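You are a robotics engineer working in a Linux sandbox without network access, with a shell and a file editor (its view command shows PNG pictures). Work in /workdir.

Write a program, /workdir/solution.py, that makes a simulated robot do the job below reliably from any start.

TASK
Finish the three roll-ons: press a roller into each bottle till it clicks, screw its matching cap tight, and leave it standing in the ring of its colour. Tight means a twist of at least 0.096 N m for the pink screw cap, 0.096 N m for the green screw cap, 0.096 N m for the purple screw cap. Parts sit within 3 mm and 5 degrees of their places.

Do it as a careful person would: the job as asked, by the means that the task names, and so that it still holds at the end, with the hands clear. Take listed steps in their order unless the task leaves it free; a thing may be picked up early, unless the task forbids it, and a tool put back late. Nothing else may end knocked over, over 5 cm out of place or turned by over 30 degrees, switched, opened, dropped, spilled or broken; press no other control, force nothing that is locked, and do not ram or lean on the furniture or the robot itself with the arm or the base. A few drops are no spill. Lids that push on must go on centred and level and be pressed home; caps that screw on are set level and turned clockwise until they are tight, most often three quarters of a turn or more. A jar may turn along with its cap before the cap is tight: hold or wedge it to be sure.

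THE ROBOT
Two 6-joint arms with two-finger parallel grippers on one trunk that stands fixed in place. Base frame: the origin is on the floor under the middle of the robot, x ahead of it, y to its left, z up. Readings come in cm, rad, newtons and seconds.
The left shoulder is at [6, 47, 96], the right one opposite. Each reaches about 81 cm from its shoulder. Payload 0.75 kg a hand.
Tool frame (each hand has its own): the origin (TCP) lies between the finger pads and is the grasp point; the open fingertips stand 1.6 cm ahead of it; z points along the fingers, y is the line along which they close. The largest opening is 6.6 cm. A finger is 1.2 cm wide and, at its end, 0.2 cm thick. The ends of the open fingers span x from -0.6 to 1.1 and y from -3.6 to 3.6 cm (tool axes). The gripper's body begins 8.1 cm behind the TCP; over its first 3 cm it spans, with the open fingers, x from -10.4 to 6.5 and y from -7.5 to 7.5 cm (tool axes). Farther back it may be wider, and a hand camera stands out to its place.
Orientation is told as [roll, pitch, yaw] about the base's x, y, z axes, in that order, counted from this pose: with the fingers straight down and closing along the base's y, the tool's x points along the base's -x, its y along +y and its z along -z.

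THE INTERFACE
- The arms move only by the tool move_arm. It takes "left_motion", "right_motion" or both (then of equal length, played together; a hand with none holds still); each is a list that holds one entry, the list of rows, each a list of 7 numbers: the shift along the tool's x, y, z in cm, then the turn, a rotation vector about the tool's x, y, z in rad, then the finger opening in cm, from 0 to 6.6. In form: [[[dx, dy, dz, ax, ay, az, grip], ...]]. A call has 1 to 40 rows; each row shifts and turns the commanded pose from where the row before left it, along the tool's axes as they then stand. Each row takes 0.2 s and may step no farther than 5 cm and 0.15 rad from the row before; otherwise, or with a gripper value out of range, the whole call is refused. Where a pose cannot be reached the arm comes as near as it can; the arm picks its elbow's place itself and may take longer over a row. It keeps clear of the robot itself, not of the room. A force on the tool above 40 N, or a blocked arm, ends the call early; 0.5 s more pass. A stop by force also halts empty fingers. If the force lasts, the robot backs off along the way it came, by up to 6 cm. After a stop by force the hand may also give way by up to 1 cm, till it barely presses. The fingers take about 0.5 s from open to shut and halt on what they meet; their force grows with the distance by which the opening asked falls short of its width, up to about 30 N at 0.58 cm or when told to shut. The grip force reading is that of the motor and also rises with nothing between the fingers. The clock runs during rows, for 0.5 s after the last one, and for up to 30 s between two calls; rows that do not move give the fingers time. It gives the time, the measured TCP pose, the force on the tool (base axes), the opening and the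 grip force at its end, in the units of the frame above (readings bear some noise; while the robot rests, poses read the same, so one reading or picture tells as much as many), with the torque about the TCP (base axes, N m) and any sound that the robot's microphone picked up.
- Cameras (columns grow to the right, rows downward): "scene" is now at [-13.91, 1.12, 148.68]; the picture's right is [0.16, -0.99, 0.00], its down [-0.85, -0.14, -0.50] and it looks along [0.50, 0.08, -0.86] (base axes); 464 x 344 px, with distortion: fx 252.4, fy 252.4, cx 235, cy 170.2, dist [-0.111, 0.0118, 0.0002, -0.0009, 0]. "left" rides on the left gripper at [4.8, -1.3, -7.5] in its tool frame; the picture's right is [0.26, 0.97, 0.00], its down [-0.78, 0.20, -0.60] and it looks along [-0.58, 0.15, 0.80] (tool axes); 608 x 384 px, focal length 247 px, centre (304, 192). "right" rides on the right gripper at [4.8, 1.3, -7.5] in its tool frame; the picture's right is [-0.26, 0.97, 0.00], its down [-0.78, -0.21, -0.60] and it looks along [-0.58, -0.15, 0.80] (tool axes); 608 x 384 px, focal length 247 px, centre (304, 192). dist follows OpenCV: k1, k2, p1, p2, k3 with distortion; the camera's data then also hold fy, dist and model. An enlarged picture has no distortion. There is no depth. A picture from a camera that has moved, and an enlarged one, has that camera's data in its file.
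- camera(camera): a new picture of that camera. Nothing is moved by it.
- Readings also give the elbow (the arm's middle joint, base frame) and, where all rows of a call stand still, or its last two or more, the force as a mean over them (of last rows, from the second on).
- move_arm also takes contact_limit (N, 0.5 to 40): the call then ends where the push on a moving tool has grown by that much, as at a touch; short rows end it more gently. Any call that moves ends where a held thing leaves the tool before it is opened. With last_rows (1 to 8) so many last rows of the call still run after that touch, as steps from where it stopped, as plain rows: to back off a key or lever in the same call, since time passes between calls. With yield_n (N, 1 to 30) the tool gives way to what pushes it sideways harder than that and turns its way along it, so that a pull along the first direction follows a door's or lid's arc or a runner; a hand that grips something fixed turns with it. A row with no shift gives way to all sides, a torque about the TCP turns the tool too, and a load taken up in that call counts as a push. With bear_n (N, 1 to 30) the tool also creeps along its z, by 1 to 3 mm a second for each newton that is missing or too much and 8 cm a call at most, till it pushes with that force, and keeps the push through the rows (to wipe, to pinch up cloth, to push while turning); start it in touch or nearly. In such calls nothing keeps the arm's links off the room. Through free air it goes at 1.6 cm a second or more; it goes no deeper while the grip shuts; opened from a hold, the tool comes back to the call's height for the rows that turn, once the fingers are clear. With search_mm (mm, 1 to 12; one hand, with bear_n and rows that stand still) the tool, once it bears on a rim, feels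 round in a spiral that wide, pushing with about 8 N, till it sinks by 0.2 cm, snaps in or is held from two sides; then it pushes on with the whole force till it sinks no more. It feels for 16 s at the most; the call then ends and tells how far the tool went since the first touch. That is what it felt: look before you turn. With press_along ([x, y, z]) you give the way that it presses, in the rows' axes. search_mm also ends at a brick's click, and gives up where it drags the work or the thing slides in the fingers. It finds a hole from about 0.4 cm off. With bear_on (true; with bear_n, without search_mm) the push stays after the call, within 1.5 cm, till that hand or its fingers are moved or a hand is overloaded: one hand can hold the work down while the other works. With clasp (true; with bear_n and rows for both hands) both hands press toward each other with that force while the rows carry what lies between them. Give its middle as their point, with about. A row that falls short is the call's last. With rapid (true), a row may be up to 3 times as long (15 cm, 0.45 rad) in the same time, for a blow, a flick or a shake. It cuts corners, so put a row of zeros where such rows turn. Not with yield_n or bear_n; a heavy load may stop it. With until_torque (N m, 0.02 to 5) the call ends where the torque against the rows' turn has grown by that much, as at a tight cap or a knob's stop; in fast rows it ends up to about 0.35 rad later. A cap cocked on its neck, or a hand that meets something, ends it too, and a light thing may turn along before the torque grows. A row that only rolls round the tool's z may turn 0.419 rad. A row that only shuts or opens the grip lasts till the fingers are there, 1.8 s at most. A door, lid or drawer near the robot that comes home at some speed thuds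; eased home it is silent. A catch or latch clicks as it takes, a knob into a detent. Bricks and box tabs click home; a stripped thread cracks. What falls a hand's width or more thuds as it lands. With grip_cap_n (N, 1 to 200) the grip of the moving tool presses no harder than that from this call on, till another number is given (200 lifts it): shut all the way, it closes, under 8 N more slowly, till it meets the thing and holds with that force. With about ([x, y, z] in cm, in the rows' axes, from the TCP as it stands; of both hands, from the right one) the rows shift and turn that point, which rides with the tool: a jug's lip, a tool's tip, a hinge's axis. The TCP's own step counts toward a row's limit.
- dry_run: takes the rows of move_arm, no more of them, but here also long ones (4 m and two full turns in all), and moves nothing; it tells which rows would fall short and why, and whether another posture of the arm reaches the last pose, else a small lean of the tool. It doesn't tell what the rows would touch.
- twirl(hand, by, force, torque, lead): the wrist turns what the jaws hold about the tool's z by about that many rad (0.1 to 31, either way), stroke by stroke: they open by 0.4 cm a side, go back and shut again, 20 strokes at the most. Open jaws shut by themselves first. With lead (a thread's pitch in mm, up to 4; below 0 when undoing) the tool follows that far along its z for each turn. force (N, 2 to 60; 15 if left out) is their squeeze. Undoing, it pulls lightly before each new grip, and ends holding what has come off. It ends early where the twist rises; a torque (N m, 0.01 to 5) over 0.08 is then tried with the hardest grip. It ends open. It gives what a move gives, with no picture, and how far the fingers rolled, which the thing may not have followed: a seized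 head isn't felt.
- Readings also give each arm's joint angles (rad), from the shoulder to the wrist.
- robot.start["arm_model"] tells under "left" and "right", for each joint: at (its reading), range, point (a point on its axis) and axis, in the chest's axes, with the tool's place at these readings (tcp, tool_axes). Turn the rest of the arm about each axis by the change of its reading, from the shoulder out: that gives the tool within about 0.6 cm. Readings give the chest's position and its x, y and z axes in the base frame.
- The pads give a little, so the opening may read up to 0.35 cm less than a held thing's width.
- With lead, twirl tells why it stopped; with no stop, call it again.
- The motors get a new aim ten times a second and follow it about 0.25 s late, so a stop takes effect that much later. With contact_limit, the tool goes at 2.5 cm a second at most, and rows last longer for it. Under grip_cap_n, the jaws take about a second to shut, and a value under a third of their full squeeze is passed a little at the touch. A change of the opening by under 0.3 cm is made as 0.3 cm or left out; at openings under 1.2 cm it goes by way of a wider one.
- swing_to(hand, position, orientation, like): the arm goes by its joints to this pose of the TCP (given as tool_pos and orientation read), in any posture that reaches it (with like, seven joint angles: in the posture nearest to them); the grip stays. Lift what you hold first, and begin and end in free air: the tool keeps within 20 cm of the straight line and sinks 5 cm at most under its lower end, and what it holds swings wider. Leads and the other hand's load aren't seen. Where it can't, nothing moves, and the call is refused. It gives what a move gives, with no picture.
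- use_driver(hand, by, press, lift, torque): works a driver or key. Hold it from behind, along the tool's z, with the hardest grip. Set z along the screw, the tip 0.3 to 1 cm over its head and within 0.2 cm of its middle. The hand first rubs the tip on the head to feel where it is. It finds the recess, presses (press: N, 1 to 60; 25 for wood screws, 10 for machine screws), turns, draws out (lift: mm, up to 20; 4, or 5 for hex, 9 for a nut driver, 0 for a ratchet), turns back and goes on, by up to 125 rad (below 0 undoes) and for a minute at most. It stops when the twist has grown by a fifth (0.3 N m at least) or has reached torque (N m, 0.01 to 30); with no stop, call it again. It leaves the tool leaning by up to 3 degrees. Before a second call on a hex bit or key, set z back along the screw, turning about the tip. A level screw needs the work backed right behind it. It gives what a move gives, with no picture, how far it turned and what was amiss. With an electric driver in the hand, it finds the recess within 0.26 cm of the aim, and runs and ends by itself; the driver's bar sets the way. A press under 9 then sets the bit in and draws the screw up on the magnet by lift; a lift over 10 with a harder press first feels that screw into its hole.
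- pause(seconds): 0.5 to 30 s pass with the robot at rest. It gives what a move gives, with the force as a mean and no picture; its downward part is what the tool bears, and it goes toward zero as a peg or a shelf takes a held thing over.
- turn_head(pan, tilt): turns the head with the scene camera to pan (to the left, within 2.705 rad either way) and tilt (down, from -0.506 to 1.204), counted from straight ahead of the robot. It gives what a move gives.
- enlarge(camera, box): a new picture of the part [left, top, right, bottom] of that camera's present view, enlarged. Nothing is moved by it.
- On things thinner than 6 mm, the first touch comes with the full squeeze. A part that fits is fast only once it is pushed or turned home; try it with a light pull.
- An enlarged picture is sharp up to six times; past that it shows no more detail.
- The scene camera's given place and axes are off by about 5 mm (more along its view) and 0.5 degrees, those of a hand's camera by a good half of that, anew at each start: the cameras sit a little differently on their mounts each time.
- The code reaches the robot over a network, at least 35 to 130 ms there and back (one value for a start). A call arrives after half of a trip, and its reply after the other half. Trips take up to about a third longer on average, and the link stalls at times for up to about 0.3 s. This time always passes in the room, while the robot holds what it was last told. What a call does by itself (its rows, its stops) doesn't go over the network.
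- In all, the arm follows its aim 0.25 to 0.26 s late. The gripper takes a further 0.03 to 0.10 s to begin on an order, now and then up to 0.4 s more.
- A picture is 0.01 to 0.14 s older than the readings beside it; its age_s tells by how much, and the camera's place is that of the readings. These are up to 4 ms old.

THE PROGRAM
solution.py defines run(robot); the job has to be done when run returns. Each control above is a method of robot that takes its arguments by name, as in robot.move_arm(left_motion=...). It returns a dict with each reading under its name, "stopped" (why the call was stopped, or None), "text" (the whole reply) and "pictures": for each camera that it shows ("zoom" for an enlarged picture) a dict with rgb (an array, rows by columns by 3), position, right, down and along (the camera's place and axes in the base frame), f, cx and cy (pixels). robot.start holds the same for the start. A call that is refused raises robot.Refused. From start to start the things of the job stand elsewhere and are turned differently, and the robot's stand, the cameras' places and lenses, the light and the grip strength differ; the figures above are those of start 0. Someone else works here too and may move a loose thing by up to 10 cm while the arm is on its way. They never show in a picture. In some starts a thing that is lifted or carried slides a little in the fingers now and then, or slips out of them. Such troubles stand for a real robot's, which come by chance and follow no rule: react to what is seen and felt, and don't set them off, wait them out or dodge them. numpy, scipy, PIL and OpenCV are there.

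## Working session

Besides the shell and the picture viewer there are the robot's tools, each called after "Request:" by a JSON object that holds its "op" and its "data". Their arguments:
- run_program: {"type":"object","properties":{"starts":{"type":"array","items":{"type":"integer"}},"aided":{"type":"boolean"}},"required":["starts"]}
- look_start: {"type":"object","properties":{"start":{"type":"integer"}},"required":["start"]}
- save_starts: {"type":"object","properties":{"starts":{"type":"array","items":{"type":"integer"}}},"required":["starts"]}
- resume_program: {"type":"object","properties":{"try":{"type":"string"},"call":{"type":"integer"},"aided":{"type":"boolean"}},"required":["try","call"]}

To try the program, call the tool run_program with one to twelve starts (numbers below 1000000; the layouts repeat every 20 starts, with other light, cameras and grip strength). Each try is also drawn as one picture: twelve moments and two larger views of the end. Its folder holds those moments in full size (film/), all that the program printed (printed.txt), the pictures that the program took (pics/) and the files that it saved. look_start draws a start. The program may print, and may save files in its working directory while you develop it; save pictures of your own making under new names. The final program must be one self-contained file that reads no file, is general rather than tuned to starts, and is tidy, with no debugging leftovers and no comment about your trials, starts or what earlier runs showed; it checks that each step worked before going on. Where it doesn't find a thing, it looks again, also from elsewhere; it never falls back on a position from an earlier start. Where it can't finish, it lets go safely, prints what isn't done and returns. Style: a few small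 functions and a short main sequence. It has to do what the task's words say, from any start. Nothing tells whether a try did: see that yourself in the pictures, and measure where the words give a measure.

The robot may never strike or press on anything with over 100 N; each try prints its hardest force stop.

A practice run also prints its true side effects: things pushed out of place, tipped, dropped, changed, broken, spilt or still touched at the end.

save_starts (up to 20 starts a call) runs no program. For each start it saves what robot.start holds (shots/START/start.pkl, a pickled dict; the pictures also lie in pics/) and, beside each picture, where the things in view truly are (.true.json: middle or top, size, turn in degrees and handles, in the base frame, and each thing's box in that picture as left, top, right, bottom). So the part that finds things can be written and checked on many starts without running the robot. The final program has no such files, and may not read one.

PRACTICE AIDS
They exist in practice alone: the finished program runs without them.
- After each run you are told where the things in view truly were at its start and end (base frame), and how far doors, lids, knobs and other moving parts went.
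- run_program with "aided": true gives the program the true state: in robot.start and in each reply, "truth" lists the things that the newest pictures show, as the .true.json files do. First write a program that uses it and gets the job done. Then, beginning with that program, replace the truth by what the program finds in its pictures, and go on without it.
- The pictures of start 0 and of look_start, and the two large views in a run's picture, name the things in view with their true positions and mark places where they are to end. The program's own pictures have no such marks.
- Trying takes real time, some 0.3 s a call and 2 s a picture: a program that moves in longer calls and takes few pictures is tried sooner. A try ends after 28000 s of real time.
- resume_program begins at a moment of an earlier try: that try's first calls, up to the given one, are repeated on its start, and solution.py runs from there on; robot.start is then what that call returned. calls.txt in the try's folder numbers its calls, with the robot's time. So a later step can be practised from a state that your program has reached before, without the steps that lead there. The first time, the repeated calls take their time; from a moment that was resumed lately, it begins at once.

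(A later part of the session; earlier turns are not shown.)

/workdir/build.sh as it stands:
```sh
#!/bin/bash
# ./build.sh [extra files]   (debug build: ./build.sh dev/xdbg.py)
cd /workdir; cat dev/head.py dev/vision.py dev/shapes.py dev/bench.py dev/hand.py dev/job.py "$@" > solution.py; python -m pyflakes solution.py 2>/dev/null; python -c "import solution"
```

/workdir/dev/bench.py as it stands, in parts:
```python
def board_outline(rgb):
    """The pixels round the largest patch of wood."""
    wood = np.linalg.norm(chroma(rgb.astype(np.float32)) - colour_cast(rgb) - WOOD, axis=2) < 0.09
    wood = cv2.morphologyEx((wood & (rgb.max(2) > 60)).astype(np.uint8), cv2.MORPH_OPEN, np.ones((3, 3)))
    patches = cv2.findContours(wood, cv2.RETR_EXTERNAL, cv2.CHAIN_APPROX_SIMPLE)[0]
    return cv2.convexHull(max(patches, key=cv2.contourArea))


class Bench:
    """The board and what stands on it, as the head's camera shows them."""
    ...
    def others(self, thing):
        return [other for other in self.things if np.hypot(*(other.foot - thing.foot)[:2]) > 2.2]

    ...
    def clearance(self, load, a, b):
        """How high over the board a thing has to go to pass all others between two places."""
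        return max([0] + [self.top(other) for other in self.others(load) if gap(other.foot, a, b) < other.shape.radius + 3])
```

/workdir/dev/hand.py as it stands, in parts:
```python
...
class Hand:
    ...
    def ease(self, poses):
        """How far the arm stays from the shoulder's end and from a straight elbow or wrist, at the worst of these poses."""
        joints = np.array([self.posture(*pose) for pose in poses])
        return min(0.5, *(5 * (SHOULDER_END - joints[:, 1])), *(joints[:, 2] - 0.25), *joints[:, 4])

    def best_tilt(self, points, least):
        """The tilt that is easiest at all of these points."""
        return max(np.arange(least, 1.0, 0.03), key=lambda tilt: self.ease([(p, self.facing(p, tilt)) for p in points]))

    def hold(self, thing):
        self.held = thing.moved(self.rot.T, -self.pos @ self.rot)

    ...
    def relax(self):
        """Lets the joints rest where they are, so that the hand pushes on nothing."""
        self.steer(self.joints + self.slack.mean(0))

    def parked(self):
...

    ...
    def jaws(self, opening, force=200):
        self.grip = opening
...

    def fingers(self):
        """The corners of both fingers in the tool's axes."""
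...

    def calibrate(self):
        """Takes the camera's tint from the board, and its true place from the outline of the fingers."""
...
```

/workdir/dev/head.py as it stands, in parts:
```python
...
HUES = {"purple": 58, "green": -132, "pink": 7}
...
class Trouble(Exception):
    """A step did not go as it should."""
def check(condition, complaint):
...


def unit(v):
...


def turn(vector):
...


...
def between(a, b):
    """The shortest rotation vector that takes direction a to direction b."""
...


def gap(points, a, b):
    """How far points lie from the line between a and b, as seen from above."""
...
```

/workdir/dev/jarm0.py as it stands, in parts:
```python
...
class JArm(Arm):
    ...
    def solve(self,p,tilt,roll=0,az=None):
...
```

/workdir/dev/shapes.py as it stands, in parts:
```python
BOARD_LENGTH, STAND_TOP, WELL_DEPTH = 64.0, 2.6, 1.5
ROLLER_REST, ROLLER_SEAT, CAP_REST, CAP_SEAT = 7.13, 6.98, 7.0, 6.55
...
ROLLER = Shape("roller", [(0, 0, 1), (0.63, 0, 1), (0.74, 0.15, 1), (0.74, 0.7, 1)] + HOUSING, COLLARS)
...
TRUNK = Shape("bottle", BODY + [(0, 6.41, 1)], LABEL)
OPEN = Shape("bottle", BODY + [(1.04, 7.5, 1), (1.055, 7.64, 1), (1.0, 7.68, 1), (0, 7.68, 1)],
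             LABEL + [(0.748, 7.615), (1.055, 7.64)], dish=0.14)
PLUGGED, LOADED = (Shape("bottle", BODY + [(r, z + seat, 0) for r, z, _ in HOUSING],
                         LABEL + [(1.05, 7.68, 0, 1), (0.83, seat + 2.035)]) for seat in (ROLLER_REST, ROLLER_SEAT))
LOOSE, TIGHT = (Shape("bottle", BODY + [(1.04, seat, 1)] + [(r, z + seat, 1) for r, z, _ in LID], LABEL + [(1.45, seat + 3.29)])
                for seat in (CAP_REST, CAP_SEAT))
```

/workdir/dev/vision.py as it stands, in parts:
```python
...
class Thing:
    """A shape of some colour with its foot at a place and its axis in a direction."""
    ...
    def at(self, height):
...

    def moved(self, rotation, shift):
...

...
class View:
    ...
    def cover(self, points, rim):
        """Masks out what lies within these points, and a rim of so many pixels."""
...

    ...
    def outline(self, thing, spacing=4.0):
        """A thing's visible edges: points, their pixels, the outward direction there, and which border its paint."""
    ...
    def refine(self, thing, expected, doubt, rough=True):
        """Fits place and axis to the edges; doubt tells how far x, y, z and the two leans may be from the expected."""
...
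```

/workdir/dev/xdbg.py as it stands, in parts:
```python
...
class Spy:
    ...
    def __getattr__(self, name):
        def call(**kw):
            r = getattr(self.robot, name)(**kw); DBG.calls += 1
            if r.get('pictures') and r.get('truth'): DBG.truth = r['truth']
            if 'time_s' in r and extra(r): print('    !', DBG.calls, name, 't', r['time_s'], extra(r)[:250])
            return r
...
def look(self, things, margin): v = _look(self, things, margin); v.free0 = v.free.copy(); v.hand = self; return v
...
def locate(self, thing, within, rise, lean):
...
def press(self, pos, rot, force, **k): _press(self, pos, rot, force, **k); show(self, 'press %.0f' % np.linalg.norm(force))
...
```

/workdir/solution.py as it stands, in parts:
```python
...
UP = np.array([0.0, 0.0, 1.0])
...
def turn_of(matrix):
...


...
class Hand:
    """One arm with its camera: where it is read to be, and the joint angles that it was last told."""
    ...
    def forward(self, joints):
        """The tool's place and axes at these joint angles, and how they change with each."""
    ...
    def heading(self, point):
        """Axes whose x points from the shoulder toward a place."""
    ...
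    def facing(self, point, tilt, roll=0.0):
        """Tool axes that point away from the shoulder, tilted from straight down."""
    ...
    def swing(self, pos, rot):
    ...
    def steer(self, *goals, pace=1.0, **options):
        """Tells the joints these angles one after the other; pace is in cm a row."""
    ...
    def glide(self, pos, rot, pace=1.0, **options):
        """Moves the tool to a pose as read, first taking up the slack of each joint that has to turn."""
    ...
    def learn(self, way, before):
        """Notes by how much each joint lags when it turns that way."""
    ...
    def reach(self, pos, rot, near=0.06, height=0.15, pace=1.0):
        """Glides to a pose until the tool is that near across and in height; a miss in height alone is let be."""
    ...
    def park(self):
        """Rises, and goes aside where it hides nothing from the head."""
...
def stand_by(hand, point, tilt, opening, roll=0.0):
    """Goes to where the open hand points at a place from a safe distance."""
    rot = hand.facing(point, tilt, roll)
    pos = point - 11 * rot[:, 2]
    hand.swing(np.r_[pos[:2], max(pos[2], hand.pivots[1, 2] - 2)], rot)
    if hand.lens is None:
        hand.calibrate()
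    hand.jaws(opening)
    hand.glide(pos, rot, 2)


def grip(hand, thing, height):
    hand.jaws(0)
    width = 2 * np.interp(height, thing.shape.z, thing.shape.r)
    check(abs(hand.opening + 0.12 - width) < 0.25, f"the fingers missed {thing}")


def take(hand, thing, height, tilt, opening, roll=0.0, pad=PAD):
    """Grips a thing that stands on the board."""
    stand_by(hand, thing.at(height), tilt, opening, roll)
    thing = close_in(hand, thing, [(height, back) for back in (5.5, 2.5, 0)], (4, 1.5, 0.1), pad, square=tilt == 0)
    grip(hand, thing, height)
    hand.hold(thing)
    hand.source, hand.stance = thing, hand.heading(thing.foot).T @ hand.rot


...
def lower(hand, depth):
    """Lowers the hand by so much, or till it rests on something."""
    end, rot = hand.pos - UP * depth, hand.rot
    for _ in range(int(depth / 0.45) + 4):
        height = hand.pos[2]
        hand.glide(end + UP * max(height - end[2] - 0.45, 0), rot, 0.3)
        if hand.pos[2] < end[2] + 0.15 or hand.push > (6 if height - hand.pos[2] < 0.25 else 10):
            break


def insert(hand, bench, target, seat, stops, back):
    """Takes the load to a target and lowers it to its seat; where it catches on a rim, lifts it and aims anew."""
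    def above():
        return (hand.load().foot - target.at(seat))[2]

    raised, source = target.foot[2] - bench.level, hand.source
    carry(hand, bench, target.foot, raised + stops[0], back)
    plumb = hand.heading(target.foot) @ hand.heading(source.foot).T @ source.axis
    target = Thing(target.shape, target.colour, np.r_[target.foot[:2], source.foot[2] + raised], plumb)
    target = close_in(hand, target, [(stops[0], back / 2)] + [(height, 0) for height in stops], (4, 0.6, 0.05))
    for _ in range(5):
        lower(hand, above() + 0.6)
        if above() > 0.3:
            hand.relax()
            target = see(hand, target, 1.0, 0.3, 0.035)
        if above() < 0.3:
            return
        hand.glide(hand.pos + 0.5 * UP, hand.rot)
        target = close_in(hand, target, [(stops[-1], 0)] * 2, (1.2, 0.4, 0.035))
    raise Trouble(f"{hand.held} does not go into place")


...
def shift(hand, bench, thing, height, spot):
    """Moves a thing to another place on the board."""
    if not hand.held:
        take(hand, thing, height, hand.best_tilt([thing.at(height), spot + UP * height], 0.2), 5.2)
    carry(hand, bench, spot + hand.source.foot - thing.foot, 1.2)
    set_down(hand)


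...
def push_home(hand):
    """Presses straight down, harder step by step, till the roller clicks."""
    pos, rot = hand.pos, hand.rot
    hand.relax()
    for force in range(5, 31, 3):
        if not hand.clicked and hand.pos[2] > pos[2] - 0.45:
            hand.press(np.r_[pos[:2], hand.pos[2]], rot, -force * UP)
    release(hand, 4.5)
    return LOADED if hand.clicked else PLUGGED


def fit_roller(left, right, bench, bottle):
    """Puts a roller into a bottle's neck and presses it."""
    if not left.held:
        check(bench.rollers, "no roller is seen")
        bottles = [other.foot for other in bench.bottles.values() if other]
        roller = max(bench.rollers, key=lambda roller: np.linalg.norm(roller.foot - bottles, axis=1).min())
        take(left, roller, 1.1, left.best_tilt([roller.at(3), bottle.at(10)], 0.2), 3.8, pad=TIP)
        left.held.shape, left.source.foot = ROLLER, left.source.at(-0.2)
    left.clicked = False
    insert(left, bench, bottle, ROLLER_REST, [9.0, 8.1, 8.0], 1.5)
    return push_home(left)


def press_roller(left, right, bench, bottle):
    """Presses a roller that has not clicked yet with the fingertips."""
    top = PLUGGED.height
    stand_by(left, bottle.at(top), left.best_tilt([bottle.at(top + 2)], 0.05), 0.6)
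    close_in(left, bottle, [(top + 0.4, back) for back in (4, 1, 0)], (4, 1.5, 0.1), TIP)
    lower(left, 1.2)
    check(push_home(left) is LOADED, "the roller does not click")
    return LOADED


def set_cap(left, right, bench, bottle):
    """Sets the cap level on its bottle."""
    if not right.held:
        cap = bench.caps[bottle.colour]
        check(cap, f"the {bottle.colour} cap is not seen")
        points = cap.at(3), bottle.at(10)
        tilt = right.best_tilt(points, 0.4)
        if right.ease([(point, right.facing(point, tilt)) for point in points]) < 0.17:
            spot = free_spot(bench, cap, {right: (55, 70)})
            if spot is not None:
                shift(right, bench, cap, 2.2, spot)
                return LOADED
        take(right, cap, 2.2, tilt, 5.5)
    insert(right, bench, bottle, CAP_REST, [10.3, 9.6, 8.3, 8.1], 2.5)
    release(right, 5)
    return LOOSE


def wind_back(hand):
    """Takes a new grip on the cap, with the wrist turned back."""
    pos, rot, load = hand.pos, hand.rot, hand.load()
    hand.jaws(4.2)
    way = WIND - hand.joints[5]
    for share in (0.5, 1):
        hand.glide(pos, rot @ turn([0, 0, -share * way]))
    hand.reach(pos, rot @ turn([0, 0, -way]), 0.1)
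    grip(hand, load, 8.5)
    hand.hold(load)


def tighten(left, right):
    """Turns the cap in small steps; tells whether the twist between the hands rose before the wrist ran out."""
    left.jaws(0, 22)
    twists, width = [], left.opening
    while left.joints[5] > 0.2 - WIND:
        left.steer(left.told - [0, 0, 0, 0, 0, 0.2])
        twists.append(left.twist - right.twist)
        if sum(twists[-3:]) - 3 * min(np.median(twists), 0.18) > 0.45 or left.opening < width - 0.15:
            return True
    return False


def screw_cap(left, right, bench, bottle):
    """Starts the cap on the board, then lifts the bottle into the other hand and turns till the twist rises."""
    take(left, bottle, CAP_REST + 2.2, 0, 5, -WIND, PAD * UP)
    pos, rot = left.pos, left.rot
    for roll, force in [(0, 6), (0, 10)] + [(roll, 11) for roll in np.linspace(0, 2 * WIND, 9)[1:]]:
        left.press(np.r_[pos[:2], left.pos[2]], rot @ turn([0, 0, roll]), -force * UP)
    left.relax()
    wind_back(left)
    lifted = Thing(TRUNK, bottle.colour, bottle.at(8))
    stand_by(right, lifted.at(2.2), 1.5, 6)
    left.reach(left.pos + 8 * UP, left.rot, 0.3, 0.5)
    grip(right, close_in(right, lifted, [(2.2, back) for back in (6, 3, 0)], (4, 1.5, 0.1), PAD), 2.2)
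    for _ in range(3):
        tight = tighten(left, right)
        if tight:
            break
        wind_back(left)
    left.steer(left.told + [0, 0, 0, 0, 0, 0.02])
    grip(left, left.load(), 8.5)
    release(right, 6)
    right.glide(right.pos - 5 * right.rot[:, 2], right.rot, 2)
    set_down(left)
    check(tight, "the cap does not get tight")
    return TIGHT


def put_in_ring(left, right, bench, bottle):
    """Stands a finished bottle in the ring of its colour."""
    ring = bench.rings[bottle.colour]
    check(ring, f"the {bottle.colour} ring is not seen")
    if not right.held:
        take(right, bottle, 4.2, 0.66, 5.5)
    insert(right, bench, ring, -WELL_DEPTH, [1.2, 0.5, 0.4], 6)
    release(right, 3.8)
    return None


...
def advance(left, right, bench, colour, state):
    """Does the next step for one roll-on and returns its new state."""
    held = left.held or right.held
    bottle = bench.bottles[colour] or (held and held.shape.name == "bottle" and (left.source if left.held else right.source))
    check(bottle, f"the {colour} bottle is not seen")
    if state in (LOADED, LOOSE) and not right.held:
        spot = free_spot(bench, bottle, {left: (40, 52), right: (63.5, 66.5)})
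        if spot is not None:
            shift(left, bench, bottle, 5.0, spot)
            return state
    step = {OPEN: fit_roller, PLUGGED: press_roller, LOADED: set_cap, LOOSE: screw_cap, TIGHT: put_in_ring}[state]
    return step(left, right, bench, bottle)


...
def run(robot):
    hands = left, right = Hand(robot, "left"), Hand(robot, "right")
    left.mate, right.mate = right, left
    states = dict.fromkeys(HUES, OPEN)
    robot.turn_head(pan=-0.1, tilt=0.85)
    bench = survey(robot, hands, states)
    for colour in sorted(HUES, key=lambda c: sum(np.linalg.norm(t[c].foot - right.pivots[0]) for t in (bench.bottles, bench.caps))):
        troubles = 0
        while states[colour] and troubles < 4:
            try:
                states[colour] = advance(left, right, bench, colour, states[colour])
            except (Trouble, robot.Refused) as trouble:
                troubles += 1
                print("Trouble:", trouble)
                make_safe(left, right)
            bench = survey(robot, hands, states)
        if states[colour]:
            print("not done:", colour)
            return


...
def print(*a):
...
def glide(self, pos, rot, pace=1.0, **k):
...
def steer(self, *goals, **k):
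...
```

View /workdir/tmp/a.png

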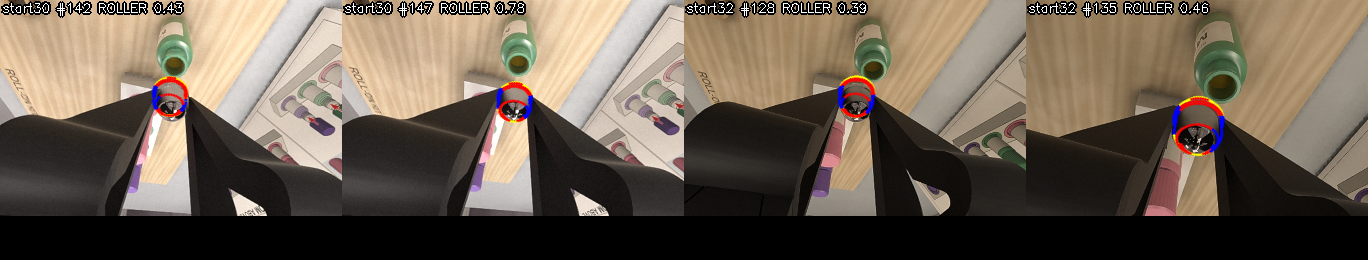

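```bash
cd /workdir && cat > dev/e12.py <<'E'

def drive(h, way):
    before = h.joints
    lead, asked = h.told - before, abs(way) > [0.0005, 0.001, 0.001, 0.002, 0.001, 0.004]
    taut = np.where(way > 0, np.maximum(lead, h.slack[1]), np.minimum(lead, h.slack[0]))
    taut = before + np.where(asked, taut, lead)
    h.steer(taut, taut + way, pace=0.3)
    h.learn(way * asked, before)
def nudge(h, shift, js):
    rates = h.forward(h.joints)[2]; way = np.zeros(6)
    way[js] = np.linalg.solve(rates[:3, js], shift)
    if -0.004 < way[1] < 0: way[1] = 0
    drive(h, way)
def run(robot):
    hands = left, right = Hand(robot, "left"), Hand(robot, "right")
    left.mate, right.mate = right, left
    for h, p, tilt in ((right, np.array([41, 9, 93.]), 0.75), (left, np.array([44, 8, 93.]), 0.2)):
        rot = h.facing(p, tilt); H = h.heading(p)
        h.swing(p + 3 * UP, rot)
        for name, js in (('full', None), ('012', [0, 1, 2]), ('014', [0, 1, 4]), ('314', [3, 1, 4])):
            rng = np.random.default_rng(1); E = []; D = []
            for rep in range(4):
                h.glide(p + 3 * UP, rot); h.reach(p, rot, 0.2, 0.4); r0 = h.rot
                for k in range(3):
                    goal = h.pos + np.r_[rng.uniform(-0.22, 0.22, 2), 0]; e = []
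                    for t in range(2):
                        if js: nudge(h, (goal - h.pos) * [1, 1, 0], js)
                        else: h.glide(np.r_[goal[:2], h.pos[2]], r0)
                        e += list((h.pos - goal) @ H)
                    E.append(e)
                    for t in range(2):
                        goal = np.r_[goal[:2], h.pos[2] - 0.45]
                        if js: nudge(h, goal - h.pos, js)
                        else: h.glide(goal, r0, 0.3)
                        D.append(np.r_[(h.pos - goal) @ H, np.linalg.norm(turn_of(h.rot @ r0.T))])
            E, D = np.array(E), np.array(D)
            print(h.side, name, 'aim rms', np.sqrt((E ** 2).mean(0)), 'max', abs(E).max(0), '| down rms', np.sqrt((D ** 2).mean(0))[:3], 'max', abs(D).max(0))
        h.park()
E
./build.sh dev/e12.py; sed -i 's/^def drive/np.set_printoptions(precision=2, suppress=True, linewidth=200)\ndef drive/' solution.py
```

```text
(no output)
```

Request:
{"op": "run_program", "data": {"starts": [28,31], "aided": true}}

```text
start 28: the program crashed; ended at 0 s after 1 calls; force stops 0; side effects: none; picture: runs/032_start28/film.png
truly, at the start (base frame, cm): counter stand middle [56.9, -3.9, 76.2], turned -47.0 degrees; rose bottle middle [40.8, 17.3, 78.7], turned -47.0 degrees; mint bottle middle [48.5, 8.9, 78.7], turned -47.0 degrees; lavender bottle middle [39.8, 8.7, 78.7], turned -47.0 degrees; roller middle [30.4, 5.7, 76.4], turned -47.0 degrees; pink screw cap middle [64.4, -27.5, 76.6], turned -47.0 degrees; roller middle [34.1, 1.7, 76.4], turned -47.0 degrees; green screw cap middle [73.8, -22.2, 76.6], turned -47.0 degrees; roller middle [37.8, -2.4, 76.4], turned -47.0 degrees; purple screw cap middle [64.4, -18.7, 76.6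], turned -47.0 degrees; roll-on kit board middle [54.3, -6.2, 74.9], turned -47.0 degrees; roll-on leaflet middle [70.4, 24.8, 87.3], turned -42.0 degrees
truly, at the end (base frame, cm): counter stand middle [56.9, -3.9, 76.2], turned -47.0 degrees; rose bottle middle [40.8, 17.3, 78.7], turned -47.0 degrees; mint bottle middle [48.5, 8.9, 78.7], turned -47.0 degrees; lavender bottle middle [39.8, 8.7, 78.7], turned -47.0 degrees; roller middle [30.4, 5.7, 76.4], turned -47.0 degrees; pink screw cap middle [64.4, -27.5, 76.6], turned -47.0 degrees; roller middle [34.1, 1.7, 76.4], turned -47.0 degrees; green screw cap middle [73.8, -22.2, 76.6], turned -47.0 degrees; roller middle [37.8, -2.4, 76.4], turned -47.0 degrees; purple screw cap middle [64.4, -18.7, 76.6], turned -47.0 degrees; roll-on kit board middle [54.3, -6.2, 74.9], turned -47.0 degrees; roll-on leaflet middle [70.4, 24.8, 87.3], turned -42.0 degrees
Traceback (most recent call last):
  File "solution.py", line 914, in run
    h.swing(p + 3 * UP, rot)
    ~~~~~~~^^^^^^^^^^^^^^^^^
  File "solution.py", line 442, in swing
    self.note(self.robot.swing_to(hand=self.side, position=pos.tolist(), like=np.insert(self.told, 2, 0).tolist(),
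              ~~~~~~~~~~~~~~~~~~~^^^^^^^^^^^^^^^^^^^^^^^^^^^^^^^^^^^^^^^^^^^^^^^^^^^^^^^^^^^^^^^^^^^^^^^^^^^^^^^^^
Refused: it found no way there; nothing moved

start 31: the program crashed; ended at 0 s after 1 calls; force stops 0; side effects: none; picture: runs/032_start31/film.png
truly, at the start (base frame, cm): counter stand middle [56.6, -3.8, 76.2], turned -48.0 degrees; rose bottle middle [40.8, 17.7, 78.7], turned -48.0 degrees; mint bottle middle [48.5, 9.1, 78.7], turned -48.0 degrees; lavender bottle middle [39.8, 9.1, 78.7], turned -48.0 degrees; roller middle [30.2, 6.3, 76.4], turned -48.0 degrees; pink screw cap middle [63.6, -27.6, 76.6], turned -48.0 degrees; roller middle [33.9, 2.2, 76.4], turned -48.0 degrees; green screw cap middle [73.1, -22.5, 76.6], turned -48.0 degrees; roller middle [37.5, -1.9, 76.4], turned -48.0 degrees; purple screw cap middle [63.8, -18.7, 76.6], turned -48.0 degrees; roll-on kit board middle [53.9, -6.1, 74.9], turned -48.0 degrees
truly, at the end (base frame, cm): counter stand middle [56.6, -3.8, 76.2], turned -48.0 degrees; rose bottle middle [40.8, 17.7, 78.7], turned -48.0 degrees; mint bottle middle [48.5, 9.1, 78.7], turned -48.0 degrees; lavender bottle middle [39.8, 9.1, 78.7], turned -48.0 degrees; roller middle [30.2, 6.3, 76.4], turned -48.0 degrees; pink screw cap middle [63.6, -27.6, 76.6], turned -48.0 degrees; roller middle [33.9, 2.2, 76.4], turned -48.0 degrees; green screw cap middle [73.1, -22.5, 76.6], turned -48.0 degrees; roller middle [37.5, -1.9, 76.4], turned -48.0 degrees; purple screw cap middle [63.8, -18.7, 76.6], turned -48.0 degrees; roll-on kit board middle [53.9, -6.1, 74.9], turned -48.0 degrees
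Traceback (most recent call last):
  File "solution.py", line 914, in run
    h.swing(p + 3 * UP, rot)
    ~~~~~~~^^^^^^^^^^^^^^^^^
  File "solution.py", line 442, in swing
    self.note(self.robot.swing_to(hand=self.side, position=pos.tolist(), like=np.insert(self.told, 2, 0).tolist(),
              ~~~~~~~~~~~~~~~~~~~^^^^^^^^^^^^^^^^^^^^^^^^^^^^^^^^^^^^^^^^^^^^^^^^^^^^^^^^^^^^^^^^^^^^^^^^^^^^^^^^^
Refused: it found no way there; nothing moved
```

```bash
cd /workdir && rm -rf runs/032_* && sed -i 's/^    left.mate, right.mate = right, left$/    left.mate, right.mate = right, left; left.park(); right.park(); np.set_printoptions(precision=2, suppress=True, linewidth=200)/; s/41, 9, 93/41, 9, 88/; s/44, 8, 93/44, 8, 88/' dev/e12.py && sed -i 's/41, 9, 88/46, 2, 88/' dev/e12.py && ./build.sh dev/e12.py
```

```text
(no output)
```

Request:
{"op": "run_program", "data": {"starts": [28], "aided": true}}

```text
start 28: the program ran to its end; ended at 731 s after 457 calls; force stops 0; side effects: none; picture: runs/033_start28/film.png
truly, at the start (base frame, cm): counter stand middle [56.9, -3.9, 76.2], turned -47.0 degrees; rose bottle middle [40.8, 17.3, 78.7], turned -47.0 degrees; mint bottle middle [48.5, 8.9, 78.7], turned -47.0 degrees; lavender bottle middle [39.8, 8.7, 78.7], turned -47.0 degrees; roller middle [30.4, 5.7, 76.4], turned -47.0 degrees; pink screw cap middle [64.4, -27.5, 76.6], turned -47.0 degrees; roller middle [34.1, 1.7, 76.4], turned -47.0 degrees; green screw cap middle [73.8, -22.2, 76.6], turned -47.0 degrees; roller middle [37.8, -2.4, 76.4], turned -47.0 degrees; purple screw cap middle [64.4, -18.7, 76.6], turned -47.0 degrees; roll-on kit board middle [54.3, -6.2, 74.9], turned -47.0 degrees; roll-on leaflet middle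 [70.4, 24.8, 87.3], turned -42.0 degrees
truly, at the end (base frame, cm): counter stand middle [56.9, -3.9, 76.2], turned -47.0 degrees; rose bottle middle [40.8, 17.3, 78.7], turned -47.0 degrees; mint bottle middle [48.5, 8.9, 78.7], turned -47.0 degrees; lavender bottle middle [39.8, 8.7, 78.7], turned -47.0 degrees; roller middle [30.4, 5.7, 76.4], turned -47.0 degrees; pink screw cap middle [64.4, -27.5, 76.6], turned -47.0 degrees; roller middle [34.1, 1.7, 76.4], turned -47.0 degrees; green screw cap middle [73.8, -22.2, 76.6], turned -47.0 degrees; roller middle [37.8, -2.4, 76.4], turned -47.0 degrees; purple screw cap middle [64.4, -18.7, 76.6], turned -47.0 degrees
right full aim rms [0.1  0.08 0.14 0.05 0.06 0.18] max [0.21 0.16 0.24 0.12 0.11 0.28] | down rms [0.11 0.09 0.16] max [0.25 0.18 0.41 0.02]
right 012 aim rms [0.08 0.06 0.13 0.04 0.06 0.16] max [0.17 0.12 0.31 0.08 0.14 0.27] | down rms [0.08 0.08 0.14] max [0.19 0.14 0.41 0.05]
right 014 aim rms [0.07 0.08 0.18 0.07 0.04 0.27] max [0.15 0.18 0.34 0.15 0.12 0.59] | down rms [0.07 0.06 0.1 ] max [0.2  0.12 0.3  0.02]
right 314 aim rms [0.08 0.08 0.19 0.04 0.08 0.21] max [0.18 0.16 0.38 0.07 0.14 0.47] | down rms [0.06 0.08 0.1 ] max [0.13 0.24 0.2  0.09]
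left full aim rms [0.11 0.06 0.18 0.06 0.05 0.2 ] max [0.23 0.11 0.44 0.12 0.12 0.5 ] | down rms [0.11 0.07 0.14] max [0.26 0.12 0.31 0.01]
left 012 aim rms [0.08 0.06 0.23 0.05 0.05 0.3 ] max [0.14 0.16 0.43 0.14 0.09 0.56] | down rms [0.07 0.06 0.08] max [0.15 0.15 0.21 0.06]
left 014 aim rms [0.09 0.05 0.17 0.09 0.05 0.23] max [0.17 0.12 0.34 0.2  0.08 0.38] | down rms [0.12 0.04 0.16] max [0.27 0.09 0.34 0.07]
left 314 aim rms [0.12 0.05 0.26 0.09 0.08 0.29] max [0.23 0.08 0.39 0.16 0.19 0.44] | down rms [0.09 0.04 0.14] max [0.19 0.1  0.31 0.05]
```

```bash
cd /workdir && cat > dev/job.py <<'E'


PAD, TIP = np.array([0.25, 0, 0.7]), np.array([0.3, 0, 1.6])
WIDE, CLOSE = (4, 1.5, 0.1), (1.2, 0.4, 0.035)
WIND = 2.9
GLANCES = [(-0.1, 0.85), (0.15, 0.95), (-0.35, 0.75)]


def see_load(hand, view):
    """Checks how the hand holds its load, which may have slid or turned in the fingers, and masks it out."""
    load = hand.load()
    best = view.refine(load, load, [0.8, 0.8, 0.8, 0.06, 0.06], rough=False)
    for slide, lean in [(0, 0.06), (0.5, 0.06), (0, 0.25)] + [(s, 0.06) for s in np.arange(1.2, load.shape.height / 2, 0.7)]:
        if best.match < 0.7:
            best = max(best, view.locate(load.moved(np.eye(3), -slide * UP), 0.8, 0.8, lean), key=lambda thing: thing.match)
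    check(best.match > 0.5, f"{load} is not seen in the fingers")
    hand.hold(best)
    check(np.linalg.norm(best.foot - load.foot) + 4 * np.linalg.norm(best.axis - load.axis) < 1.3, f"{load} has slipped")
    view.cover(view.outline(best)[0], 8)


def see(hand, thing, doubt):
    """Finds a thing with the hand's camera; after a wide search it looks once more, closely."""
    view = hand.look([thing] + ([hand.load()] if hand.held else []), doubt[0])
    if hand.held:
        see_load(hand, view)
    found = view.locate(thing, *doubt)
    if doubt[0] > 2:
        return see(hand, Thing(thing.shape, thing.colour, found.at(2) - 2 * thing.axis, thing.axis), (1.0, *doubt[1:]))
    check(found.match > 0.5, f"{thing} is not seen where it was")
    return found


def spot(hand, thing, doubt):
    """The first sight of a thing; if it fails, the hand looks again from farther back and aside."""
    try:
        return see(hand, thing, doubt)
    except Trouble:
        check(not hand.held or hand.firm, f"{hand.held} has slipped")
        hand.glide(hand.pos + hand.rot @ [0, 2, -3], hand.rot, 2)
        return see(hand, thing, doubt)


def close_in(hand, thing, stops, point=None, square=False):
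    """Brings the load's foot, or a point between the fingers, in line with a thing just seen, with a look between stops.

    A stop is a height on the thing's axis and a distance back from there along the fingers."""
    for count, (height, back) in enumerate(stops):
        if count:
            thing = see(hand, thing, CLOSE)
        if hand.held:
            point, twist = hand.held.foot, between(hand.load().axis, thing.axis)
        elif square:
            twist = between(-hand.rot[:, 2], thing.axis)
        else:
            twist = between(hand.rot[:, 1], unit(np.cross(thing.axis, np.cross(hand.rot[:, 1], thing.axis))))
        rot = turn(twist) @ hand.rot
        way = thing.at(height) - rot @ (point + [0, 0, back]) - hand.pos
        drift = turn(between(thing.axis, UP)) @ way - way
        hand.reach(hand.pos + way + drift, rot, 0.06 + back / 20, 0.2 + back / 10)
        thing = thing.moved(np.eye(3), drift)
    return thing
E
git -C /workdir status 2>/dev/null | head -1; cat > tmp/ms.py <<'E'
import re,sys,glob,numpy as np,collections
D=collections.defaultdict(list)
for d in sorted(glob.glob('runs/%s*'%sys.argv[1])):
    by={}
    for l in open(d+'/log.txt'):
        if l.startswith('=='): step=l.split()[1]
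        m=re.match(r'  #(\d+) c(\d+) ([lr]) (\w+) (\w+) m ([\d.]+) foot.*?tool \[(.*?)\]',l)
        if m: k=(int(m[2]),step,m[4],m[3]); by[k]=max(by.get(k,0),float(m[6]))
    for k,v in by.items(): D[k[1:]].append(v)
for k,v in sorted(D.items()): print(*k,len(v),np.round(np.percentile(v,[0,2,10,50,90]),2))
E
python tmp/ms.py 03[01]
```

```text
fit_roller CUPPED l 104 [0.72 0.73 0.78 0.88 0.91]
fit_roller OPEN l 139 [0.65 0.66 0.71 0.76 0.8 ]
fit_roller ROLLER l 141 [0.41 0.62 0.69 0.76 0.81]
put_in_ring RING r 122 [0.   0.   0.62 0.94 1.  ]
put_in_ring TIGHT r 214 [0.64 0.66 0.71 0.76 0.81]
screw_cap LOOSE l 92 [0.56 0.6  0.7  0.85 0.9 ]
screw_cap TRUNK r 92 [0.65 0.66 0.71 0.79 0.88]
set_cap CAP r 274 [0.47 0.54 0.93 0.97 1.  ]
set_cap LOADED r 166 [0.37 0.39 0.7  0.8  0.87]
shift CAP r 4 [0.94 0.94 0.95 0.97 0.98]
shift LOADED l 68 [0.52 0.65 0.67 0.74 0.77]
```

```bash
cd /workdir && cat > dev/job.py <<'E'


PAD, TIP = np.array([0.25, 0, 0.7]), np.array([0.3, 0, 1.6])
WIND = 2.9
GLANCES = [(-0.1, 0.85), (0.15, 0.95), (-0.35, 0.75)]


def see_load(hand, view):
    """Checks how the hand holds its load, which may have slid or turned in the fingers, and masks it out."""
    load = hand.load()
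    best = view.refine(load, load, [0.8, 0.8, 0.8, 0.06, 0.06], rough=False)
    for slide, lean in [(0, 0.06), (0.5, 0.06), (0, 0.25)] + [(s, 0.06) for s in np.arange(1.2, load.shape.height / 2, 0.7)]:
        if best.match < 0.7:
            best = max(best, view.locate(load.moved(np.eye(3), -slide * UP), 0.8, 0.8, lean), key=lambda thing: thing.match)
    check(best.match > 0.55, f"{load} is not seen in the fingers")
    hand.hold(best)
    check(np.linalg.norm(best.foot - load.foot) + 4 * np.linalg.norm(best.axis - load.axis) < 1.3, f"{load} has slipped")
    view.cover(view.outline(best)[0], 8)


def sight(hand, thing, within, rise, lean):
    view = hand.look([thing] + ([hand.load()] if hand.held else []), within)
    if hand.held:
        see_load(hand, view)
    return view.locate(thing, within, rise, lean)


def see(hand, thing):
    """Measures anew where a thing is that the hand's camera has just seen."""
    found = sight(hand, thing, 1.2, 0.4, 0.035)
    check(found.match > 0.5, f"{thing} is not seen where it was")
    return found


def spot(hand, thing, rise=1.5, lean=0.1):
    """Finds a thing with the hand's camera, first roughly, then closely; if need be from other places."""
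    for step in ([0, 2, -3], [0, -4, 0], None):
        rough = sight(hand, thing, 4, rise, lean)
        found = sight(hand, Thing(thing.shape, thing.colour, rough.at(2) - 2 * thing.axis, thing.axis), 1, rise, lean)
        if found.match > 0.5:
            return found
        check(step, f"{thing} is not seen where it was")
        hand.glide(hand.pos + hand.rot @ step, hand.rot, 2)


def close_in(hand, thing, stops, point=None, square=False):
    """Brings the load's foot, or a point between the fingers, in line with a thing, with a look between the stops.

    A stop is a height on the thing's axis and a distance back from there along the fingers."""
    for count, (height, back) in enumerate(stops):
        if count:
            thing = see(hand, thing)
        if hand.held:
            point, twist = hand.held.foot, between(hand.load().axis, thing.axis)
        elif square:
            twist = between(-hand.rot[:, 2], thing.axis)
        else:
            twist = between(hand.rot[:, 1], unit(np.cross(thing.axis, np.cross(hand.rot[:, 1], thing.axis))))
        rot = turn(twist) @ hand.rot
        way = thing.at(height) - rot @ (point + [0, 0, back]) - hand.pos
        drift = turn(between(thing.axis, UP)) @ way - way
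        hand.reach(hand.pos + way + drift, rot, 0.06 + back / 20, 0.2 + back / 10)
        thing = thing.moved(np.eye(3), drift)
    return thing


def stand_by(hand, point, tilt, opening, roll=0.0):
    """Goes to where the open hand points at a place from a safe distance."""
    rot = hand.facing(point, tilt, roll)
    pos = point - 11 * rot[:, 2]
    hand.swing(np.r_[pos[:2], max(pos[2], hand.pivots[1, 2] - 2)], rot)
    if hand.lens is None:
        hand.calibrate()
    hand.jaws(opening)
    hand.glide(pos, rot, 2)


def grip(hand, thing, height):
    hand.jaws(0)
    width = 2 * np.interp(height, thing.shape.z, thing.shape.r)
    check(abs(hand.opening + 0.12 - width) < 0.25, f"the fingers missed {thing}")


def take(hand, thing, height, tilt, opening, roll=0.0, pad=PAD):
    """Grips a thing that stands on the board."""
    stand_by(hand, thing.at(height), tilt, opening, roll)
    thing = close_in(hand, spot(hand, thing), [(height, back) for back in (5.5, 2.5, 0)], pad, square=tilt == 0)
    grip(hand, thing, height)
    hand.hold(thing)
    hand.source, hand.stance = thing, hand.heading(thing.foot).T @ hand.rot


def carry(hand, bench, place, height, spare=1.2):
    """Takes the load to a height over a place, passing over other things with so much to spare."""
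    def pose(point, height):
        rot = hand.heading(point) @ hand.stance
        return np.r_[point[:2], hand.source.foot[2] + height] - rot @ hand.held.foot, rot

    start, width = hand.load().foot, hand.opening
    if hand.parked():
        hand.swing(*pose(place, 16))
    else:
        side = np.cross(UP, unit(place - start))
        routes = [[start, (start + place) / 2 + side * offset, place] for offset in (0, 4, -4, 8, -8)]
        needs = [max(bench.clearance(hand.source, *leg) for leg in zip(route, route[1:])) for route in routes]
        for point in routes[np.argmin(needs)]:
            hand.glide(*pose(point, max(min(needs) + spare, height)), 1.5)
            check(hand.opening > width - 0.2, f"{hand.held} has slipped")
    hand.reach(*pose(place, height), 0.3, 0.4, 1.5)


def lower(hand, depth):
    """Lowers the hand by so much, or till it rests on something."""
    end, rot = hand.pos - UP * depth, hand.rot
    for _ in range(int(depth / 0.45) + 4):
        height = hand.pos[2]
        hand.glide(end + UP * max(height - end[2] - 0.45, 0), rot, 0.3)
        if hand.pos[2] < end[2] + 0.15 or hand.push > (6 if height - hand.pos[2] < 0.25 else 10):
            break


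def insert(hand, bench, target, lookout, stops, rim, seat):
    """Takes the load to a target and lowers it past a rim to its seat; where it catches, lifts it and aims anew.

    The lookout, ahead of the target, to its left and above it, is where the hand has a first look at it."""
    def height():
        return (hand.load().foot - target.foot)[2]

    raised, source, heading = target.foot[2] - bench.level, hand.source, hand.heading(target.foot)
    carry(hand, bench, target.foot + heading @ lookout, raised + lookout[2])
    plumb = heading @ hand.heading(source.foot).T @ source.axis
    target = Thing(target.shape, target.colour, np.r_[target.foot[:2], source.foot[2] + raised], plumb)
    target = close_in(hand, spot(hand, target, 1.0, 0.05), stops)
    for _ in range(6):
        lower(hand, height() - seat + 0.6)
        if height() > (rim + seat) / 2:
            hand.relax()
            target = see(hand, target)
        if height() < (rim + seat) / 2:
            return
        clear = height() + 0.45
        hand.glide(hand.pos + 0.5 * UP, hand.rot)
        target = close_in(hand, see(hand, target), [(clear, 0)] * 2)
    raise Trouble(f"{hand.held} does not go into place")


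def release(hand, opening):
    hand.held = None
    hand.relax()
    hand.jaws(opening)
    hand.glide(hand.pos - 6 * hand.rot[:, 2], hand.rot, 1.5)


def set_down(hand, careful=1.5):
    """Stands the load on the board right below it, feeling for the board over the last stretch."""
    height = hand.load().foot[2] - hand.source.foot[2]
    if height > careful + 0.5:
        hand.glide(hand.pos - UP * (height - careful), hand.rot)
    lower(hand, min(height, careful) + 2.5)
    release(hand, hand.opening + 2)


def shift(hand, bench, thing, height, place):
    """Moves a thing to another place on the board."""
    take(hand, thing, height, hand.best_tilt([thing.at(height), place + UP * height], 0.2), 5.2)
    carry(hand, bench, place + hand.source.foot - thing.foot, 1.2)
    set_down(hand)


def better_place(bench, thing, right, ranges):
    """A free place near a thing, at handy distances from the shoulders; none if it stands well enough."""
    places = thing.foot + np.mgrid[-25:26, -25:26, 0:1].reshape(3, -1).T
    cost = 0.05 * np.linalg.norm(places - thing.foot, axis=1)
    for hand, (least, most) in ranges.items():
        far = np.linalg.norm((places - hand.pivots[0])[:, :2], axis=1)
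        cost += abs(far - np.clip(far, least, most))
    for other in bench.others(thing):
        tall = bench.top(other) > 5
        lane = places + 16 * tall * unit(right.pivots[0] - places)
        cost += 2 * np.maximum(other.shape.radius + 3.5 + 2 * tall - gap(other.foot, places, lane), 0)
    edge = bench.edge[:, :2].astype(np.float32)
    cost += [5 * max(4 - cv2.pointPolygonTest(edge, (x, y), True), 0) for x, y, _ in places]
    return places[cost.argmin()] if cost[len(places) // 2] > cost.min() + 1.5 else None


def push_home(hand):
    """Presses straight down, harder step by step, till the roller clicks."""
    pos, rot = hand.pos, hand.rot
    hand.relax()
    for force in range(5, 31, 3):
        if not hand.clicked and hand.pos[2] > pos[2] - 0.45:
            hand.press(np.r_[pos[:2], hand.pos[2]], rot, -force * UP)
    release(hand, 4.5)
    return LOADED if hand.clicked else PLUGGED


def fit_roller(left, right, bench, bottle):
    """Puts a roller into a bottle's neck and presses it."""
    if not left.held:
        check(bench.rollers, "no roller is seen")
        bottles = [other.foot for other in bench.bottles.values() if other]
        roller = max(bench.rollers, key=lambda roller: np.linalg.norm(roller.foot - bottles, axis=1).min())
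        take(left, roller, 1.1, left.best_tilt([roller.at(3), bottle.at(10)], 0.2), 3.8, pad=TIP)
        left.held.shape, left.source.foot = ROLLER, left.source.at(-0.2)
    left.clicked = False
    insert(left, bench, bottle, [-0.3, 0, 10.5], [(9, 0.7), (9, 0), (8.1, 0), (8, 0)], OPEN.height, ROLLER_REST)
    return push_home(left)


def press_roller(left, right, bench, bottle):
    """Presses a roller that has not clicked yet with the fingertips."""
    top = PLUGGED.height
    stand_by(left, bottle.at(top), left.best_tilt([bottle.at(top + 2)], 0.05), 0.6)
    close_in(left, spot(left, bottle), [(top + 0.4, back) for back in (4, 1, 0)], TIP)
    lower(left, 1.2)
    check(push_home(left) is LOADED, "the roller does not click")
    return LOADED


def set_cap(left, right, bench, bottle):
    """Sets the cap level on its bottle."""
    cap = bench.caps[bottle.colour]
    points = cap.at(3), bottle.at(10)
    tilt = right.best_tilt(points, 0.4)
    if right.ease([(point, right.facing(point, tilt)) for point in points]) < 0.17:
        place = better_place(bench, cap, right, {right: (55, 69)})
        if place is not None:
            shift(right, bench, cap, 2.2, place)
            return LOADED
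    take(right, cap, 2.2, tilt, 5.5)
    insert(right, bench, bottle, [-4, 4.5, 11.3], [(10.4, 0.7), (10, 0), (9.5, 0), (9.4, 0)], ROLLER_SEAT + 0.9, CAP_REST)
    release(right, 5)
    return LOOSE


def wind_back(hand):
    """Takes a new grip on the cap, with the wrist turned back."""
    pos, rot, load = hand.pos, hand.rot, hand.load()
    hand.jaws(4.2)
    way = WIND - hand.joints[5]
    for share in (0.5, 1):
        hand.glide(pos, rot @ turn([0, 0, -share * way]))
    hand.reach(pos, rot @ turn([0, 0, -way]), 0.1)
    grip(hand, load, 8.5)
    hand.hold(load)


def tighten(left, right):
    """Turns the cap in small steps; tells whether the twist between the hands rose before the wrist ran out."""
    left.jaws(0, 22)
    twists, width = [], left.opening
    while left.joints[5] > 0.2 - WIND:
        left.steer(left.told - [0, 0, 0, 0, 0, 0.2])
        twists.append(left.twist - right.twist)
        if sum(twists[-3:]) - 3 * min(np.median(twists), 0.18) > 0.45 or left.opening < width - 0.15:
            return True
    return False


def screw_cap(left, right, bench, bottle):
    """Starts the cap on the board, then lifts the bottle into the other hand and turns till the twist rises."""
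    take(left, bottle, CAP_REST + 2.2, 0, 5, -WIND, PAD * UP)
    pos, rot = left.pos, left.rot
    for roll, force in [(0, 6), (0, 10)] + [(roll, 11) for roll in np.linspace(0, 2 * WIND, 9)[1:]]:
        left.press(np.r_[pos[:2], left.pos[2]], rot @ turn([0, 0, roll]), -force * UP)
    left.relax()
    wind_back(left)
    lifted = Thing(TRUNK, bottle.colour, bottle.at(8))
    stand_by(right, lifted.at(2.2), 1.5, 6)
    left.reach(left.pos + 8 * UP, left.rot, 0.3, 0.5)
    grip(right, close_in(right, spot(right, lifted), [(2.2, back) for back in (6, 3, 0)], PAD), 2.2)
    for _ in range(3):
        tight = tighten(left, right)
        if tight:
            break
        wind_back(left)
    left.steer(left.told + [0, 0, 0, 0, 0, 0.02])
    grip(left, left.load(), 8.5)
    release(right, 6)
    right.glide(right.pos - 5 * right.rot[:, 2], right.rot, 2)
    set_down(left)
    check(tight, "the cap does not get tight")
    return TIGHT


def put_in_ring(left, right, bench, bottle):
    """Stands a finished bottle in the ring of its colour."""
    ring = bench.rings[bottle.colour]
    check(ring, f"the {bottle.colour} ring is not seen")
    take(right, bottle, 4.2, 0.66, 5.5)
    insert(right, bench, ring, [-3.7, 0, 5.9], [(1.2, 3), (1.2, 0), (0.5, 0), (0.4, 0)], 0, -WELL_DEPTH)
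    release(right, 3.8)
    return TIGHT


def survey(robot, hands, states, glance=0):
    """Looks at the board with the head, with both hands out of the way."""
    for hand in hands:
        hand.park()
    pan, tilt = GLANCES[glance % len(GLANCES)]
    robot.turn_head(pan=pan, tilt=tilt)
    x, y, width, height = cv2.boundingRect(board_outline(robot.camera(camera="scene")["pictures"]["scene"]["rgb"]))
    return Bench(robot.enlarge(camera="scene", box=[x - 10, y - 10, x + width + 10, y + height + 10])["pictures"]["zoom"], states)


def advance(left, right, bench, bottle):
    """Does the next step for one roll-on and returns its new state."""
    state, cap = bottle.shape, bench.caps[bottle.colour]
    if state in (LOOSE, TIGHT) and cap:
        return LOADED
    if state is LOADED and not cap:
        return LOOSE
    if state in (LOADED, LOOSE):
        place = better_place(bench, bottle, right, {left: (40, 52), right: (63.5, 66.5)})
        if place is not None:
            shift(left, bench, bottle, 5.0, place)
            return state
    step = {OPEN: fit_roller, PLUGGED: press_roller, LOADED: set_cap, LOOSE: screw_cap, TIGHT: put_in_ring}[state]
    return step(left, right, bench, bottle)


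def make_safe(hands, bench, keep=None):
    """Draws empty hands back and stands loads where they came from, but for one kind that may stay in hand."""
    for hand in hands:
        if hand.opening < 1:
            hand.held = None
        if not hand.held and not hand.parked():
            release(hand, 5.5)
            hand.glide(hand.pos - 5 * hand.rot[:, 2], hand.rot, 2)
    for hand in hands:
        if hand.held and hand.held.shape is not keep:
            if apart(hand.load(), hand.source) > 2:
                carry(hand, bench, hand.source.foot, 8, 6)
            set_down(hand, 8)


def finish(robot, hands, states, colour, bench):
    """Works on one roll-on till it is seen standing in its ring, or trouble has come too often."""
    ring, troubles = None, 0
    for _ in range(20):
        try:
            make_safe(hands, bench, ROLLER if states[colour] is OPEN else None)
            bench = survey(robot, hands, states, troubles)
            bottle = bench.bottles[colour]
            check(bottle, f"the {colour} bottle is not seen")
            if bottle.shape is TIGHT and ring and apart(bottle, ring) < 2.5:
                return True
            ring = bench.rings[colour] or ring
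            states[colour] = advance(*hands, bench, bottle)
        except (Trouble, robot.Refused) as trouble:
            print("Trouble:", trouble)
            troubles += 1
            if troubles > 5:
                break
    return False


def run(robot):
    hands = left, right = Hand(robot, "left"), Hand(robot, "right")
    left.mate, right.mate = right, left
    states = dict.fromkeys(HUES, OPEN)
    bench = survey(robot, hands, states)
    order = sorted(HUES, key=lambda c: sum(np.linalg.norm(t.foot - right.pivots[0]) for t in (bench.bottles[c], bench.caps[c]) if t))
    for colour in order:
        if not finish(robot, hands, states, colour, bench):
            print("not done:", colour)
    make_safe(hands, bench)
E
```

```text
(no output)
```

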